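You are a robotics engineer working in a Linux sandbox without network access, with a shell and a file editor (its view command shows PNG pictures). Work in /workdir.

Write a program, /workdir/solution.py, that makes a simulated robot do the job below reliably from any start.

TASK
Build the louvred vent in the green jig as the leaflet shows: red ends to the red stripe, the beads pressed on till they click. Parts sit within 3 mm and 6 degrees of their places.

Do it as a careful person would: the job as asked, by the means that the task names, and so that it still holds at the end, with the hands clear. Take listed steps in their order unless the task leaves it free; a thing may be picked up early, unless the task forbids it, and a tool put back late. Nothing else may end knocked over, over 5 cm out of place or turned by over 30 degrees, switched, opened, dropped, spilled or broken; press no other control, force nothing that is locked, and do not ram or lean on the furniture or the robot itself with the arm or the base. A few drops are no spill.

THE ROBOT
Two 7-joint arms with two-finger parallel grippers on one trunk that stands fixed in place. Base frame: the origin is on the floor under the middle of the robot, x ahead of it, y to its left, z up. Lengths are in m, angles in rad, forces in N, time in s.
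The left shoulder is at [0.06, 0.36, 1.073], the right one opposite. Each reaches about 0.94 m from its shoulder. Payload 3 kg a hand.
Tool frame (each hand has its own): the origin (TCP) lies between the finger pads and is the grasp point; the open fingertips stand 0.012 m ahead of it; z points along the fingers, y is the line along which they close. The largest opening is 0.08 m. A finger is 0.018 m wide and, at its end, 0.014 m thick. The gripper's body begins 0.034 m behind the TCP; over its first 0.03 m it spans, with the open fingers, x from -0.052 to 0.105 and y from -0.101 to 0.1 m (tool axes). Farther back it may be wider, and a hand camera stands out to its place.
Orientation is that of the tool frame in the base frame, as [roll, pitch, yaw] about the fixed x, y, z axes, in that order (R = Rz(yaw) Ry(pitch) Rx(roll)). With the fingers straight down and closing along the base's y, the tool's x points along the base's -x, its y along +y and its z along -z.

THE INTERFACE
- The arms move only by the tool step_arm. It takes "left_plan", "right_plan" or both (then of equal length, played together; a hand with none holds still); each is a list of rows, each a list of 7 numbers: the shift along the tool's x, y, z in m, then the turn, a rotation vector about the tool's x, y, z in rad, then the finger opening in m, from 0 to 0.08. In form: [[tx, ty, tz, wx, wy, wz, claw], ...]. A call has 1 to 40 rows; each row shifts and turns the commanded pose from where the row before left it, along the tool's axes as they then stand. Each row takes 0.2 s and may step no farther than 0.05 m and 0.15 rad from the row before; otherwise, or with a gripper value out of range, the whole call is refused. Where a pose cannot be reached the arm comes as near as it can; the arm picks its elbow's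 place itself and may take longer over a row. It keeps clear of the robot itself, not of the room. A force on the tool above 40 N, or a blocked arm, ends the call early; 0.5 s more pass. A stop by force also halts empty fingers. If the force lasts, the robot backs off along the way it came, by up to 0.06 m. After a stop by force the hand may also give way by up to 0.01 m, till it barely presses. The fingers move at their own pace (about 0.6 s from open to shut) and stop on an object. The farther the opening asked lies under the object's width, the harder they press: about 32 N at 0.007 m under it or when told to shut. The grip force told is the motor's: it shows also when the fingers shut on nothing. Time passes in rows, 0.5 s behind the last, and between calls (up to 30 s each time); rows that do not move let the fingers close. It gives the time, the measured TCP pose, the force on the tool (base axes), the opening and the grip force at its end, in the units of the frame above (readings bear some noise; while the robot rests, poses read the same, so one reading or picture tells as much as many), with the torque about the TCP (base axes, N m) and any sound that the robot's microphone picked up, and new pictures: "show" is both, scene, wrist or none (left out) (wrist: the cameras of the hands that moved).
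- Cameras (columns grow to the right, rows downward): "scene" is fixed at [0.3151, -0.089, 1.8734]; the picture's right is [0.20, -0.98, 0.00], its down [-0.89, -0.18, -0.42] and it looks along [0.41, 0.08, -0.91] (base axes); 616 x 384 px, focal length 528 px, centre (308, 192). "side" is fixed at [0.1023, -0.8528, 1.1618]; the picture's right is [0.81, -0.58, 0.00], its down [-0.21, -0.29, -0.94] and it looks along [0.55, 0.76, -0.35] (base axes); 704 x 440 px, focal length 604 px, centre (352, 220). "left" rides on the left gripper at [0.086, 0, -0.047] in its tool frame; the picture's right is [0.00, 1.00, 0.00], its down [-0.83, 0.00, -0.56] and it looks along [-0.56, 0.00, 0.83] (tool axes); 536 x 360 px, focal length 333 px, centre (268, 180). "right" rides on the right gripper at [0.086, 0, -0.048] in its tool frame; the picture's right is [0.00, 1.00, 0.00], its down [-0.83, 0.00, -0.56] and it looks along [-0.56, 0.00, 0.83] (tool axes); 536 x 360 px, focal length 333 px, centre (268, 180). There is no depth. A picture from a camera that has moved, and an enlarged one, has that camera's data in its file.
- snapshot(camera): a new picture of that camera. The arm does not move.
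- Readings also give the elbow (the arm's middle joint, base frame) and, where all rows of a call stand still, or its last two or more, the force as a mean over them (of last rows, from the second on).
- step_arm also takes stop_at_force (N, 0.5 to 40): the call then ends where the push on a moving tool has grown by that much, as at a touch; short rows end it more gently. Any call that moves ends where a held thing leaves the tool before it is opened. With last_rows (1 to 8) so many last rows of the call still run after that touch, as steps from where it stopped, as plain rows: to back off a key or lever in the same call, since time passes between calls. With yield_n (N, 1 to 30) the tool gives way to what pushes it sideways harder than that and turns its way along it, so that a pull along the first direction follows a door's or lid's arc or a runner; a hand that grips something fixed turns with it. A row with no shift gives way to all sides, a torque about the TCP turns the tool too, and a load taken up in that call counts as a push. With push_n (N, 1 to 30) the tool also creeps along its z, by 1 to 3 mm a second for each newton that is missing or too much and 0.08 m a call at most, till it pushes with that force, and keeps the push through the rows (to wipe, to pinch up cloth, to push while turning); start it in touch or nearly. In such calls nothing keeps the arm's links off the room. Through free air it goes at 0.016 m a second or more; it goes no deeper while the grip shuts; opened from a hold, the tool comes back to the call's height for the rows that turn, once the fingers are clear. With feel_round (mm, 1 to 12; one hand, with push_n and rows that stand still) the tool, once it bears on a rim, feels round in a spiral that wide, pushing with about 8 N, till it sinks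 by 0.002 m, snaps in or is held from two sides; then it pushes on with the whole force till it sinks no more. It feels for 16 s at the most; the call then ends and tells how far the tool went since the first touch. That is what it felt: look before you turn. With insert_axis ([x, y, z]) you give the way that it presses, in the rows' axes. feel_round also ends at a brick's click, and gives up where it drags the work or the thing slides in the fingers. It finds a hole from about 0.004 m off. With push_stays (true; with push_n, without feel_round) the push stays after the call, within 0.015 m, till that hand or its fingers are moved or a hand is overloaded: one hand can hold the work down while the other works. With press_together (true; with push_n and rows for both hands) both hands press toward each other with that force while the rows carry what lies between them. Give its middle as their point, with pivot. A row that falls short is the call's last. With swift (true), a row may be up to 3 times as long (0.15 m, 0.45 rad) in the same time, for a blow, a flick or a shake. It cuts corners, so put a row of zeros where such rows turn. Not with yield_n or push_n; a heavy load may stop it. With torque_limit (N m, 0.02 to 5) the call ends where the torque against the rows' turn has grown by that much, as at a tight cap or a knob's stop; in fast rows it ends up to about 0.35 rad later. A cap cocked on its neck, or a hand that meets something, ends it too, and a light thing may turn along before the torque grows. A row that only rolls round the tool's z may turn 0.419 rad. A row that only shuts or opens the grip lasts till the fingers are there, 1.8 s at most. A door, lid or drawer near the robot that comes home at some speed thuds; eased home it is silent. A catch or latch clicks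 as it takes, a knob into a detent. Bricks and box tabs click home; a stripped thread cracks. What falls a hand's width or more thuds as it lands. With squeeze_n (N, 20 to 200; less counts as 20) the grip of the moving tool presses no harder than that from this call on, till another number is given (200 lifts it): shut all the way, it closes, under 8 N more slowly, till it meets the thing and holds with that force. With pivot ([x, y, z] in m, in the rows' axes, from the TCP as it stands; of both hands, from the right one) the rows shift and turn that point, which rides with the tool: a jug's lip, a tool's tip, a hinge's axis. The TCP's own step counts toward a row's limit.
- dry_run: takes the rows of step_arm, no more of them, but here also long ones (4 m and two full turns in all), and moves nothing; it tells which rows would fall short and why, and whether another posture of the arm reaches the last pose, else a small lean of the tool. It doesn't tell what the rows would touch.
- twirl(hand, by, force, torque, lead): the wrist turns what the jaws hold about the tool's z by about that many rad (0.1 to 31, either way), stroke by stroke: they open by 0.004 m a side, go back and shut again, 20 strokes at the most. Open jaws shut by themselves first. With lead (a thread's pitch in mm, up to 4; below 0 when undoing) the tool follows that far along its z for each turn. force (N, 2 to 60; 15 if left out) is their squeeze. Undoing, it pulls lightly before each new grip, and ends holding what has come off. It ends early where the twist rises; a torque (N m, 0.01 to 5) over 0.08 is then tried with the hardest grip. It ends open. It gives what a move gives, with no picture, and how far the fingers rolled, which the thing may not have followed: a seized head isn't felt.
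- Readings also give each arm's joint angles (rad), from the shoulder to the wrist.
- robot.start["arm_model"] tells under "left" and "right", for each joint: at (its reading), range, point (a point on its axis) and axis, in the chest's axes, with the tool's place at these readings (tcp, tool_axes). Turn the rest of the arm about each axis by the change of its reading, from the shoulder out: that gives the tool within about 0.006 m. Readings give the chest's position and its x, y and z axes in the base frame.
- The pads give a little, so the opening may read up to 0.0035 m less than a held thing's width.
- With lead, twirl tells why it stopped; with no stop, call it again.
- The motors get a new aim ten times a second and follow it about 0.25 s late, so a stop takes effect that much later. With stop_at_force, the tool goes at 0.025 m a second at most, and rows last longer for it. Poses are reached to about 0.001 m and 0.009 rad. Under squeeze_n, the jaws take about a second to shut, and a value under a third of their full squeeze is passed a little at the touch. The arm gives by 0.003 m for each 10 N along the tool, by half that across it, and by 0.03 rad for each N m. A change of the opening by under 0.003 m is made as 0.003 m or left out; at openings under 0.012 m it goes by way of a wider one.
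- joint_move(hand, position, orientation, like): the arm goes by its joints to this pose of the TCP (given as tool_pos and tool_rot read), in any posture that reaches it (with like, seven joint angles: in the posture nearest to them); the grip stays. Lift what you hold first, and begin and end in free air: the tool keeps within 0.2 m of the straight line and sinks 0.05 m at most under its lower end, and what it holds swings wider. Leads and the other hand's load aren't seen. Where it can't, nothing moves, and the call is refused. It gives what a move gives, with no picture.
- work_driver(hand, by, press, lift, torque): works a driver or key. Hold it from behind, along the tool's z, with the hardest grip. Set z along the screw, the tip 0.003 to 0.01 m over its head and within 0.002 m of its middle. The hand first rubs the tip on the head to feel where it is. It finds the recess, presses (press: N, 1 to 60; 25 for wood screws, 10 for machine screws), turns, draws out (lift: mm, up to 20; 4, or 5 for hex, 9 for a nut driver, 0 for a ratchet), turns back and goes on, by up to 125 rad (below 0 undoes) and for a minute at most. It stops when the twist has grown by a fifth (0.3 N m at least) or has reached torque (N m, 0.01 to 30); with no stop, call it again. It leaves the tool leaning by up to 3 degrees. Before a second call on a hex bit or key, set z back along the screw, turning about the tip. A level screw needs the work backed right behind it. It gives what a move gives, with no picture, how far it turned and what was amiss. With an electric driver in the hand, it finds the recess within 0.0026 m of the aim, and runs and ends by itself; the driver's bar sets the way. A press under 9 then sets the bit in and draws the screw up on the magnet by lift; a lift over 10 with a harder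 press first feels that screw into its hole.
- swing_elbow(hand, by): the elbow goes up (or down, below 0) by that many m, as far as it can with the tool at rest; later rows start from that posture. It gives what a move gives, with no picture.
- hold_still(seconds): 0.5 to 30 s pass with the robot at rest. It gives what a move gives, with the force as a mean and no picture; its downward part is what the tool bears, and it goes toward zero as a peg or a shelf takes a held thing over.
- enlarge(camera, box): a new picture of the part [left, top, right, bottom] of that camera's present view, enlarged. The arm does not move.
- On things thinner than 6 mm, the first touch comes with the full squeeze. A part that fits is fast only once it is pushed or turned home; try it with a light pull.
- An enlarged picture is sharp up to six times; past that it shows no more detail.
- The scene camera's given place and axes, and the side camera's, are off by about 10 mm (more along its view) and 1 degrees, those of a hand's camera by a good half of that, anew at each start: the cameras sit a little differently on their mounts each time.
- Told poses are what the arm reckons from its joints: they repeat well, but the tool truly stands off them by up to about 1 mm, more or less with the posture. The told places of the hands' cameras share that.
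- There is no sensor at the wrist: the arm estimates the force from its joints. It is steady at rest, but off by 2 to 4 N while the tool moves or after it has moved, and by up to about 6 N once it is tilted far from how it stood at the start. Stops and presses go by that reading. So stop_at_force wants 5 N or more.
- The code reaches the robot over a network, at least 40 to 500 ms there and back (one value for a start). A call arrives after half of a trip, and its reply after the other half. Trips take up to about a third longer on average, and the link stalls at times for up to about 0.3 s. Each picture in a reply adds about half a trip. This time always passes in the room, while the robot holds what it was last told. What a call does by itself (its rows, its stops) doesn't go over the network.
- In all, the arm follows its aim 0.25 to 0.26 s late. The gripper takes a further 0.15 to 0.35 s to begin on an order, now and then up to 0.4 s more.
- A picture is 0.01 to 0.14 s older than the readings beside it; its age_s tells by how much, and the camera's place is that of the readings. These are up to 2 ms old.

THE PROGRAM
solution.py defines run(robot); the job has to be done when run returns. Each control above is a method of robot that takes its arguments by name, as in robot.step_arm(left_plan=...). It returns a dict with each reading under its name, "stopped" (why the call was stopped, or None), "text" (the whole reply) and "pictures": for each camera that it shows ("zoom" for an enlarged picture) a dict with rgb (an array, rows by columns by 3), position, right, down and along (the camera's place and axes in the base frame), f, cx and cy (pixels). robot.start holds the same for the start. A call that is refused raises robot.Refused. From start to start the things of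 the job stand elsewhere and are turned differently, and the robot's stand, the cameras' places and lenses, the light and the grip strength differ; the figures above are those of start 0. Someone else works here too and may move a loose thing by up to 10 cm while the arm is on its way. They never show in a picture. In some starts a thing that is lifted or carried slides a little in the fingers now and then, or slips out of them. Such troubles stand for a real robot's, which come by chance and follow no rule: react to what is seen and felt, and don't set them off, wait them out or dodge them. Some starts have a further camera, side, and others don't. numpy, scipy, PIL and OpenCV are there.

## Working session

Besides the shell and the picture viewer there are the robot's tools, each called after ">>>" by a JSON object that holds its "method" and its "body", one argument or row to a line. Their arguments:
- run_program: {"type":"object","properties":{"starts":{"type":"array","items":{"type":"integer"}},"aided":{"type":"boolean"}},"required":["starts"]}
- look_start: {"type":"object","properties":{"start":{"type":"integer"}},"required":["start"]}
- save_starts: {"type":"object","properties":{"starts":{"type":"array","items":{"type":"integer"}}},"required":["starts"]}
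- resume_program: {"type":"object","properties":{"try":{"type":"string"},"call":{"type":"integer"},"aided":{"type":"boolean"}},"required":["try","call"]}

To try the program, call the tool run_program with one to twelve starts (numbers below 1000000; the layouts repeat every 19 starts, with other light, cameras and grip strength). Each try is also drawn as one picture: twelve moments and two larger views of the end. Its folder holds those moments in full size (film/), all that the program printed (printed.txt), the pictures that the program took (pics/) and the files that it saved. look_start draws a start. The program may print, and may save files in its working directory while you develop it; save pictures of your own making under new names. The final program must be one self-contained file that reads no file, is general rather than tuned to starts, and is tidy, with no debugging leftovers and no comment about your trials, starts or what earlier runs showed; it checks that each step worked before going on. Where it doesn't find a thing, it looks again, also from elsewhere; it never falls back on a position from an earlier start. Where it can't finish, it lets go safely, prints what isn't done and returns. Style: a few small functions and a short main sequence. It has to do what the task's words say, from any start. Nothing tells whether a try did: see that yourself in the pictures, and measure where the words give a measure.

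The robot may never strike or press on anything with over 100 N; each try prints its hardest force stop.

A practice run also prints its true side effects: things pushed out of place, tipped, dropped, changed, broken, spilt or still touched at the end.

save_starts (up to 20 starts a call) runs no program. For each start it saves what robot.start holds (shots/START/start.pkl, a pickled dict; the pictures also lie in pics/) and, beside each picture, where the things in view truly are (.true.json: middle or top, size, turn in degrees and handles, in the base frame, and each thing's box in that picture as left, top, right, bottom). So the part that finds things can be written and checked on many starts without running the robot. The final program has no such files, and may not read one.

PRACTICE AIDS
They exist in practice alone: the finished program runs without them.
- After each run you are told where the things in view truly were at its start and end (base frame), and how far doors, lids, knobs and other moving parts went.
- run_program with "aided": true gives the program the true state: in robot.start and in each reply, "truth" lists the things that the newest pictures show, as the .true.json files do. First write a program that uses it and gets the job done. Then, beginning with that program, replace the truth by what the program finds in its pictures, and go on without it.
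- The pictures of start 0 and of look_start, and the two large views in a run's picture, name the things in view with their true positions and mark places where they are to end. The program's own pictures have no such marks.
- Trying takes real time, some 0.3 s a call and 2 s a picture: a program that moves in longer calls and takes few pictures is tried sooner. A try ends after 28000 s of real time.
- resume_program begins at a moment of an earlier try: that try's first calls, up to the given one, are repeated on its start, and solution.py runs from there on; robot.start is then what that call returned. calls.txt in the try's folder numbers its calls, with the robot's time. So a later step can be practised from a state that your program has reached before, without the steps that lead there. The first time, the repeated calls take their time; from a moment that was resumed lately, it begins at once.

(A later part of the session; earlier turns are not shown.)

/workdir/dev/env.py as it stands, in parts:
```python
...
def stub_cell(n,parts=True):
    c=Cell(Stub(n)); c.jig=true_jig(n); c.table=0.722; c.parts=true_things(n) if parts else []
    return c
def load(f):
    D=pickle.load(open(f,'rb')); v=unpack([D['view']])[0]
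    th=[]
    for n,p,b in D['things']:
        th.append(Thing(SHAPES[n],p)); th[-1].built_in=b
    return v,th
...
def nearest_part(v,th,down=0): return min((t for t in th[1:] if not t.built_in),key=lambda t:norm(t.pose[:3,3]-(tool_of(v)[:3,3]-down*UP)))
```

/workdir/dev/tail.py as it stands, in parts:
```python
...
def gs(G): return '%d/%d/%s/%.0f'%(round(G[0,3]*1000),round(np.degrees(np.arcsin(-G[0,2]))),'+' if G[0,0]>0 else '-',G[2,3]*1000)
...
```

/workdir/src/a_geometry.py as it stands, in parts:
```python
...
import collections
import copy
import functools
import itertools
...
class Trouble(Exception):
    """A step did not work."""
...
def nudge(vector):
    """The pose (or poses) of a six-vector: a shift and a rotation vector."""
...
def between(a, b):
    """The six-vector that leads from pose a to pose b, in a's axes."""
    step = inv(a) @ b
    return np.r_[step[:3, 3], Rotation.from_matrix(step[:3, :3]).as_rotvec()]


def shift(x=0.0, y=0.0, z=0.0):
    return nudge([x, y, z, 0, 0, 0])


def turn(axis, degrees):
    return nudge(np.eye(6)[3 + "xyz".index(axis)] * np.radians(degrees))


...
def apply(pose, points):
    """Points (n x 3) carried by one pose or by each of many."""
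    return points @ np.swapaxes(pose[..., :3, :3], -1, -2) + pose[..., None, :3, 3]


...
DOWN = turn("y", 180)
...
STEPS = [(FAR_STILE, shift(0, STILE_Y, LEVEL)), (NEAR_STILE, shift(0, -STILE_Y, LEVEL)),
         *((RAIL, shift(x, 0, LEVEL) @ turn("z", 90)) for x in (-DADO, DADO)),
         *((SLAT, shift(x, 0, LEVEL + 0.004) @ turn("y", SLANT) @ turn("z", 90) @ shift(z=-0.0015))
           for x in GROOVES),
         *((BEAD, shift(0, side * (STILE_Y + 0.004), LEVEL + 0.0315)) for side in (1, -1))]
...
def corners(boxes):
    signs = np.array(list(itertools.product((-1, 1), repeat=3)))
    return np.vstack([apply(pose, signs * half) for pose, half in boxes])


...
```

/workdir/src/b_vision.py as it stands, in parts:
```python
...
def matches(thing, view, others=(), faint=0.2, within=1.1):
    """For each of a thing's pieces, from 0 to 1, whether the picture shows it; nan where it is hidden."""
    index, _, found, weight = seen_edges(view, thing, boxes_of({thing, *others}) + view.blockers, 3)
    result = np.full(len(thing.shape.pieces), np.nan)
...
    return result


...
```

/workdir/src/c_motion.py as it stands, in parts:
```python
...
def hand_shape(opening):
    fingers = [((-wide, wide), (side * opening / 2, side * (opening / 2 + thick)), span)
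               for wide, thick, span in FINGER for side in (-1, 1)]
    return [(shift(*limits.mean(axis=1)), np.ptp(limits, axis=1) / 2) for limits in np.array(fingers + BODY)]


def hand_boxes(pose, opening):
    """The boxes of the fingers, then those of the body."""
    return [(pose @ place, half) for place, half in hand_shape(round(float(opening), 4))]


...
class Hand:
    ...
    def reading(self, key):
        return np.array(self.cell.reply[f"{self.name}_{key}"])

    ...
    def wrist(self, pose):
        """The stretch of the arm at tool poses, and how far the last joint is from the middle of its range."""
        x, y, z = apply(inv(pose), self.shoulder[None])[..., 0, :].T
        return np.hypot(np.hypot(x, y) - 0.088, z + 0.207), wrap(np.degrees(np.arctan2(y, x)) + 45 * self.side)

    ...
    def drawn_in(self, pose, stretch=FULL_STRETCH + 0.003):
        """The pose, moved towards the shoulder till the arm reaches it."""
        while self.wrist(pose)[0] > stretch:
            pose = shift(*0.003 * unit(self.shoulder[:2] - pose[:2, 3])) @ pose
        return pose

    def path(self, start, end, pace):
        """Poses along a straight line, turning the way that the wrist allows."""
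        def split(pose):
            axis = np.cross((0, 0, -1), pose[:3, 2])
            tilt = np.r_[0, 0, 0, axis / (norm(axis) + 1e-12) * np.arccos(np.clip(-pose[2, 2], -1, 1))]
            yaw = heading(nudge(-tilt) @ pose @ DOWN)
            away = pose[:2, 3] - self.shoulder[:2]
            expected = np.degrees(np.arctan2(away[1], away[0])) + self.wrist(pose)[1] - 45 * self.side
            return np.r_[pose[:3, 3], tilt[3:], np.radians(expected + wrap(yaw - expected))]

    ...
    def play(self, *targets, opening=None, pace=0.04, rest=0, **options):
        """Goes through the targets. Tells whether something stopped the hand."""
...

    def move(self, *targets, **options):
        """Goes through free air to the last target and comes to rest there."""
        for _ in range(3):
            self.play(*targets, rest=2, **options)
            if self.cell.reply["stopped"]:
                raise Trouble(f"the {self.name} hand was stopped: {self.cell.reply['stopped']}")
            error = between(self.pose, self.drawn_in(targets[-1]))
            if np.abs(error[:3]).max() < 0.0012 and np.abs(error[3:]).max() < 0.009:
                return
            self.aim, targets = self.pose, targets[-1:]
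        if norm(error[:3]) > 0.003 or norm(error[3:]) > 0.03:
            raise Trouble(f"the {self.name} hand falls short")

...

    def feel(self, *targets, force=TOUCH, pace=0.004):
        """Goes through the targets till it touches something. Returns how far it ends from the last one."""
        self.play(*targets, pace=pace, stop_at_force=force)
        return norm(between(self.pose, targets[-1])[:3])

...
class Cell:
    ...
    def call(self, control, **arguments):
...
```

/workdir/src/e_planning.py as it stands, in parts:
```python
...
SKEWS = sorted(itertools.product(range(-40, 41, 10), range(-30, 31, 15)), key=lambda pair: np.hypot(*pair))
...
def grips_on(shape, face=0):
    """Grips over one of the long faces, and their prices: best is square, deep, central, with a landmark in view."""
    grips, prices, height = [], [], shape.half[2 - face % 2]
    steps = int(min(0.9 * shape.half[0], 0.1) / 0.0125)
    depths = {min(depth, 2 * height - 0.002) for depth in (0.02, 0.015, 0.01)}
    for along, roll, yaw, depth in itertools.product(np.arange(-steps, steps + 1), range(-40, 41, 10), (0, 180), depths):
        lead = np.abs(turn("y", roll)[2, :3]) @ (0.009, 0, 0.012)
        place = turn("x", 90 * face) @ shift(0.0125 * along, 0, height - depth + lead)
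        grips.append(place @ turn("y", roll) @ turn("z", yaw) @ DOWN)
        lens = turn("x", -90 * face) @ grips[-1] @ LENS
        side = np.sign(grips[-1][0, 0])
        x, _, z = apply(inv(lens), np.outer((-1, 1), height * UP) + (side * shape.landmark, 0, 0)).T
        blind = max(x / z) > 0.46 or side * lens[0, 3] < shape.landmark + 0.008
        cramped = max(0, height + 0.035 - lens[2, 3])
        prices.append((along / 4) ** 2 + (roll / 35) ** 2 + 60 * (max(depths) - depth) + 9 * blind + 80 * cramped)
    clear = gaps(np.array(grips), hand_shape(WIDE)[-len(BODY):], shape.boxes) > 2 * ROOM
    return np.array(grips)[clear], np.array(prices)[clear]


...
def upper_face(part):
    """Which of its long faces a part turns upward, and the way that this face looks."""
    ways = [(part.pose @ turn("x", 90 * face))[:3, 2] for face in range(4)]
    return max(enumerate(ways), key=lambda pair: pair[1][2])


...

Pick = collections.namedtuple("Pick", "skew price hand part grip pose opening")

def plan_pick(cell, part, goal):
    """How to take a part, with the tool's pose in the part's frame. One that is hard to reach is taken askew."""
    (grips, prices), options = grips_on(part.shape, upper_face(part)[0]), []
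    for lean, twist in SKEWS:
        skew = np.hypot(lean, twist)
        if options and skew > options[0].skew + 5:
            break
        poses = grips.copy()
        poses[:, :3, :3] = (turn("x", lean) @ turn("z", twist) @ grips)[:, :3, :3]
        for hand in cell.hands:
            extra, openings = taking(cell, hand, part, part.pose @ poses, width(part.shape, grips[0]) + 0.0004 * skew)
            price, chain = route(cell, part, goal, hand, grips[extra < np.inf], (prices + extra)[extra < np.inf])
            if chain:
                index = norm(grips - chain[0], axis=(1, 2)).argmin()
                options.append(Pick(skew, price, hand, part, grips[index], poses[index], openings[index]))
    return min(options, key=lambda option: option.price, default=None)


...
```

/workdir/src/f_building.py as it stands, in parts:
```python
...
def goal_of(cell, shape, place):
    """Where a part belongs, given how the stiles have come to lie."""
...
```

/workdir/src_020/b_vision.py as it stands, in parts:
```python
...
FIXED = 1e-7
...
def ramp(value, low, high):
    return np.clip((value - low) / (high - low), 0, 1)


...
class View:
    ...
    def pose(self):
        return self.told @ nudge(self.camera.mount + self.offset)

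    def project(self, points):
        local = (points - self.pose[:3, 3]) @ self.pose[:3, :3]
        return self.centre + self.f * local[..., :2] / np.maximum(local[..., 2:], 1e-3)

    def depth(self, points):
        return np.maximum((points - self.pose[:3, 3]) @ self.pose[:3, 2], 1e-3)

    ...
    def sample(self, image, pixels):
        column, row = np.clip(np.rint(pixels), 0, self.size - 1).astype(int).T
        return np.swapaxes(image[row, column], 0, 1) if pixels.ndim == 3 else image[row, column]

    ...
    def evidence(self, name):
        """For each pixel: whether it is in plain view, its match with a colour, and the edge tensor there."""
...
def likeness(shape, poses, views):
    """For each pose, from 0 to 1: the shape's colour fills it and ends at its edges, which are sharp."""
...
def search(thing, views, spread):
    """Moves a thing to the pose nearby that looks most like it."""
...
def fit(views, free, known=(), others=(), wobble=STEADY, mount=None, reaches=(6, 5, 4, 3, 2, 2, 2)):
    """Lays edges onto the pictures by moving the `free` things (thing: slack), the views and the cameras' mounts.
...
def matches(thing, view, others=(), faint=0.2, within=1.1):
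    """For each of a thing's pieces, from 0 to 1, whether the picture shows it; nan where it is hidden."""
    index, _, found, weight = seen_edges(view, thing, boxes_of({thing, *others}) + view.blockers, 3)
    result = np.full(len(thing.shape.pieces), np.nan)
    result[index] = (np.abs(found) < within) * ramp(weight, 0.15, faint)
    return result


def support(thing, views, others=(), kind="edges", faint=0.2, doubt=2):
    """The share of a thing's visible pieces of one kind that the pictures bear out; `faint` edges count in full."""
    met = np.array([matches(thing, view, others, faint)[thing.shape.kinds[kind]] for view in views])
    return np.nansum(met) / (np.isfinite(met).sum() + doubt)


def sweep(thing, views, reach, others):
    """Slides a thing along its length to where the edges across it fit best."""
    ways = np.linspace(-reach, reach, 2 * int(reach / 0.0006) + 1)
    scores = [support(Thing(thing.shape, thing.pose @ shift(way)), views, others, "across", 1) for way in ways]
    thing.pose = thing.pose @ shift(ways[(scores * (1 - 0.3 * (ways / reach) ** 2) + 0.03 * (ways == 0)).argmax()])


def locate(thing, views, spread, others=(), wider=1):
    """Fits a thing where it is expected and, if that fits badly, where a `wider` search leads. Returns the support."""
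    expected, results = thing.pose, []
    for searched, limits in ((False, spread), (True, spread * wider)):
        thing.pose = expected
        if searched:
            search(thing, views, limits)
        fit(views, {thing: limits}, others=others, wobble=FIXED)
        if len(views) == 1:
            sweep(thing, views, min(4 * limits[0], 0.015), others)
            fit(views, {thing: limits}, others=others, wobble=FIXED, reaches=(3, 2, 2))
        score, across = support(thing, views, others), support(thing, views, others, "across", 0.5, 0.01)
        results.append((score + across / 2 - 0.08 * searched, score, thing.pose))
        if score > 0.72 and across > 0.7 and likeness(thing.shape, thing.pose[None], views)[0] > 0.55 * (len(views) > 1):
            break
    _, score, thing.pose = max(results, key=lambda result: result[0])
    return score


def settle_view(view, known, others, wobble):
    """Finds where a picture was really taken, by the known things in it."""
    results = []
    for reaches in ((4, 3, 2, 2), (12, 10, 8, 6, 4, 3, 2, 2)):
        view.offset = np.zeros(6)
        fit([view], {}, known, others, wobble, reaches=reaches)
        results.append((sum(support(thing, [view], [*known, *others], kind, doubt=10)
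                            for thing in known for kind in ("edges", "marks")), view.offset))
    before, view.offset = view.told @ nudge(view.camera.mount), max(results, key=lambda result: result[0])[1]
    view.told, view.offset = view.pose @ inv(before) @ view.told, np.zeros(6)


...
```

```bash
cd /workdir; python3 - <<'E'
def sub(f,a,b,n=1):
    s=open(f).read(); assert s.count(a)>=1,(f,a); open(f,'w').write(s.replace(a,b) if n==0 else s.replace(a,b,n))
f='src/b_vision.py'
sub(f,'''    result[index] = (np.abs(found) < within) * ramp(weight, 0.15, faint)
    return result
''','''    middles = thing.shape.pieces[index].mean(axis=1)
    inset = np.maximum(2.5 * view.depth(apply(thing.pose, middles)) / view.f, 0.0013)[:, None]
    inner = view.project(apply(thing.pose, middles * np.maximum(1 - inset / thing.shape.half, 0)))
    coloured = thing.shape.kinds["marks"][index] | (view.sample(view.evidence(thing.shape.colour)[..., 1], inner) > 0.3)
    result[index] = (np.abs(found) < within) * ramp(weight, 0.15, faint) * coloured
    return result
''')
E
cat > t.py <<'E'
from dev.env import *
import dev.env as env, glob, re
import collections
out=collections.defaultdict(list)
for run in ('021_start19','021_start23','021_start24','021_start37','020_start2','020_start3','021_start33'):
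    for f in sorted(glob.glob(f'runs/{run}/d*.pkl')):
        kind=f.split('_')[-1][:-4]
        if kind not in('measure','pick','inspect'): continue
        v,th=load(f)
        if kind=='inspect': part=min((t for t in th[1:] if not t.built_in),key=lambda t:norm(t.pose[:2,3]-th[0].pose[:2,3])-5*(t.pose[2,3]>0.755))
        else: part=nearest_part(v,th,0.07*(kind=='pick'))
        oth=[t for t in th if t is not part]
        new=support(part,[v],oth),support(part,[v],oth,'across',0.5,0.01)
        c=part.shape.colour
        v.evidence(c)[...,1]=1
        old=support(part,[v],oth),support(part,[v],oth,'across',0.5,0.01)
        out[kind,part.shape.name[-5:]].append((*old,*new))
        if old[0]-new[0]>0.12 or (kind=='measure' and (new[0]<0.7 or new[1]<0.7)): print(f[5:-4],part.shape.name,'%.2f %.2f -> %.2f %.2f'%(*old,*new))
for k,v in sorted(out.items()): print(k,len(v),np.median(v,axis=0).round(2),np.min(v,axis=0).round(2))
E
python3 t.py
```

```text
021_start24/d002_measure far stile 0.88 1.00 -> 0.75 1.00
021_start24/d017_measure end rail 0.75 1.00 -> 0.50 0.50
020_start2/d020_measure end rail 0.67 1.00 -> 0.67 1.00
021_start33/d038_pick end rail 0.73 0.75 -> 0.40 0.00
('inspect', ' rail') 14 [0.93 0.   0.93 0.  ] [0.87 0.   0.87 0.  ]
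('inspect', 'bead') 12 [0.74 1.   0.74 1.  ] [0.69 0.83 0.69 0.83]
('inspect', 'slat') 37 [0.92 0.   0.92 0.  ] [0.65 0.   0.65 0.  ]
('inspect', 'stile') 14 [0.84 0.86 0.82 0.86] [0.68 0.67 0.61 0.67]
('measure', ' rail') 15 [0.9 1.  0.9 1. ] [0.67 1.   0.5  0.5 ]
('measure', 'bead') 15 [0.88 1.   0.88 1.  ] [0.71 0.75 0.71 0.75]
('measure', 'slat') 40 [0.86 1.   0.86 1.  ] [0.73 0.99 0.73 0.99]
('measure', 'stile') 21 [0.86 1.   0.83 1.  ] [0.79 0.73 0.7  0.73]
('pick', ' rail') 19 [0.94 1.   0.94 1.  ] [0.45 0.11 0.35 0.  ]
('pick', 'bead') 13 [0.95 1.   0.95 1.  ] [0.94 0.79 0.94 0.79]
('pick', 'slat') 37 [0.95 1.   0.95 1.  ] [0.85 0.66 0.85 0.66]
('pick', 'stile') 14 [0.92 0.89 0.9  0.89] [0.86 0.75 0.82 0.75]
```

```bash
cd /workdir; python3 - <<'E'
def sub(f,a,b,n=1):
    s=open(f).read(); assert s.count(a)>=1,(f,a); open(f,'w').write(s.replace(a,b) if n==0 else s.replace(a,b,n))
def cut(f,a,b,new):
    s=open(f).read(); i=s.index(a); j=s.index(b,i) if b else len(s); open(f,'w').write(s[:i]+new+s[j:])
f='src/b_vision.py'
cut(f,'def locate(','def settle_view','''def refine(thing, views, spread, others):
    """Fits a thing that is near its pose. Returns the support of its edges, and that of the lines across it."""
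    fit(views, {thing: spread}, others=others, wobble=FIXED)
    if len(views) == 1:
        sweep(thing, views, min(4 * spread[0], 0.015), others)
        fit(views, {thing: spread}, others=others, wobble=FIXED, reaches=(3, 2, 2))
    across = np.array([matches(thing, view, others, 0.5)[thing.shape.kinds["across"]] for view in views])
    return support(thing, views, others), 1 - np.nansum(1 - across) / max(np.isfinite(across).sum(), 1)


def locate(thing, views, spread, others=(), wider=1):
    """Fits a thing where it is expected and, if that fits badly, where a `wider` search leads. Returns the support."""
    expected, results = thing.pose, []
    for searched, limits in ((False, spread), (True, spread * wider)):
        thing.pose = expected
        if searched:
            search(thing, views, limits)
        score, across = refine(thing, views, limits, others)
        results.append((score + across / 2 - 0.08 * searched, score, thing.pose))
        if score > 0.72 and across > 0.7 and likeness(thing.shape, thing.pose[None], views)[0] > 0.55 * (len(views) > 1):
            break
    _, score, thing.pose = max(results, key=lambda result: result[0])
    return score


''')
f='src/c_motion.py'
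cut(f,'    def move(','    def feel(','''    def reach(self, *targets, **options):
        """Goes through free air to the last target and comes to rest there. Tells whether the arm got there."""
        for _ in range(3):
            self.play(*targets, rest=2, **options)
            if self.cell.reply["stopped"]:
                raise Trouble(f"the {self.name} hand was {self.cell.reply['stopped']}")
            error = between(self.pose, self.drawn_in(targets[-1]))
            if np.abs(error[:3]).max() < 0.0012 and np.abs(error[3:]).max() < 0.009:
                break
            self.aim, targets = self.pose, targets[-1:]
            if norm(error[:3]) > 0.03:
                break
        return norm(error[:3]) < 0.003 and norm(error[3:]) < 0.03

    def move(self, *targets, **options):
        if not self.reach(*targets, **options):
            raise Trouble(f"the {self.name} hand falls short")

    def way_to(self, target):
        """The corners of a way to the target that runs above everything on the table."""
        def raised(pose):
            boxes = hand_boxes(pose, self.opening)
            if self.load:
                boxes += [(pose @ inv(self.grip), self.load.shape.half)]
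            return shift(z=max(0, top + 0.022 - corners(boxes)[:, 2].min())) @ pose

        resting = [part for part in self.cell.parts if all(part is not hand.load for hand in self.cell.hands)]
        top = max([self.cell.table + 0.068] + [corners(part.boxes())[:, 2].max() for part in resting])
        height = max(raised(pose)[2, 3] for pose in self.path(self.aim, target, 0.1))
        return [shift(z=max(0, height - pose[2, 3])) @ pose for pose in (self.aim, target)] + [target]

    def unwind(self):
        """Rises high and lets the arm take its natural posture there, with the elbow over the line to the hand."""
        pose = self.drawn_in(shift(z=max(0, self.cell.table + 0.3 - self.aim[2, 3])) @ self.aim, 0.7)
        self.reach(pose)
        away, joints = pose[:2, 3] - self.shoulder[:2], self.reading("joint angles")
        like = [np.arctan2(away[1], away[0]), 0.4, 0, joints[3], 0, joints[5], -np.radians(self.wrist(pose)[1]) - 0.785]
        with contextlib.suppress(self.cell.robot.Refused):
            self.cell.call("joint_move", hand=self.name, position=pose[:3, 3].tolist(), like=np.array(like).tolist(),
                           orientation=Rotation.from_matrix(pose[:3, :3]).as_euler("xyz").tolist())
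        self.aim = self.pose

    def travel(self, target, **options):
        """Goes over everything to the target. An arm that winds its shoulder up on the way is unwound."""
        for _ in range(2):
            if self.reach(*self.way_to(target), **options) and abs(self.reading("joint angles")[0]) < 2:
                return
            self.unwind()
        self.move(*self.way_to(target), **options)

    def park(self, backing=0.0):
        """Goes out of the way, after `backing` straight out of where it is."""
        pose = shift(0.66, 0.54 * self.side, self.cell.table + 0.26) @ DOWN
        if norm(between(self.aim, pose)) > 0.02:
            if backing:
                self.feel(self.aim @ shift(z=-backing), force=15)
            self.travel(pose)

''')
sub('src/a_geometry.py','import copy\n','import contextlib\nimport copy\n')
f='src/e_planning.py'
sub(f,'''blind = max(x / z) > 0.46 or''','''blind = max(np.abs(x / z)) > 0.46 or''')
sub(f,'''Pick = collections''','''def askew(shape, face, grips, lean, twist):
    """Tool poses from which the closing fingers swivel a part by `twist` and tip it by `lean` into these grips.

    The upper finger lies behind the part's top edge and pulls it over onto the lower one.
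    """
    roll = turn("x", 90 * face)
    edge = roll @ shift(*np.abs(roll[:3, :3] @ shape.half) * (0, np.sign(lean), 1))
    poses = edge @ turn("x", lean) @ shift(y=-0.012 * np.tan(np.radians(lean))) @ inv(edge) @ grips
    swivel = roll @ nudge(np.outer(poses[:, 0, 3], np.eye(6)[0]))
    return swivel @ turn("z", twist) @ inv(swivel) @ poses


Pick = collections''')
cut(f,'''    (grips, prices), options = grips_on''','''        for hand in cell.hands:''','''    face, options = upper_face(part)[0], []
    grips, prices = grips_on(part.shape, face)
    for lean, twist in SKEWS:
        skew = np.hypot(lean, twist)
        if options and skew > options[0].skew + 5:
            break
        poses = askew(part.shape, face, grips, lean, twist)
''')
E
cat > t.py <<'E'
from dev.env import *
import time
for s in (2,3,5,6,8,10,13,14,16,17):
    c=stub_cell(s)
    for k,(shape,place) in enumerate(STEPS[:4]):
        goal=goal_of(c,shape,place)
        loose=sorted(c.loose(shape),key=lambda p:-p.pose[1,3]); t=time.time()
        picks=[p for p in (plan_pick(c,p,goal) for p in loose[:2]) if p]
        if not picks: print(s,k,'NONE'); part=loose[0]
        else:
            p=min(picks,key=lambda p:p.skew); part=p.part
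            R=p.pose[:3,:3]@p.grip[:3,:3].T; e=Rotation.from_matrix(R).as_euler('xyz',degrees=True)
            depth=shape.half[2]-corners([(p.grip@a,b) for a,b in hand_shape(0.02)[:2]])[:,2].min()
            if p.skew: print(s,k,p.hand.name,gs(p.grip),'lean %.0f twist %.0f depth %.0f open %.0f price %.1f'%(e[0],e[2],depth*1000,p.opening*1000,p.price),'%.0fs'%(time.time()-t),flush=True)
        part.pose=goal; part.built_in=True
E
python3 t.py
```

```text
2 3 left -62/-10/-/28 lean 10 twist 0 depth 10 open 48 price 7.2 0s
3 3 left -50/-20/-/29 lean 10 twist 0 depth 10 open 48 price 4.5 0s
5 3 left 50/40/+/30 lean 10 twist 30 depth 10 open 41 price 17.6 1s
6 3 left -75/-10/-/28 lean 10 twist 0 depth 10 open 48 price 7.8 0s
8 3 left 75/10/+/28 lean 10 twist 0 depth 10 open 48 price 7.8 0s
10 3 left -62/-10/-/28 lean 10 twist 0 depth 10 open 48 price 3.7 0s
13 3 left 62/20/+/29 lean -10 twist 0 depth 10 open 48 price 5.0 0s
14 2 left -25/0/-/17 lean -30 twist 0 depth 20 open 56 price 1.5 0s
14 3 left 62/-10/+/28 lean -30 twist -15 depth 10 open 57 price 4.3 0s
16 3 left 38/10/+/28 lean -40 twist 0 depth 10 open 60 price 2.5 0s
17 1 right -38/-30/+/25 lean -10 twist 0 depth 15 open 54 price 4.1 0s
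```

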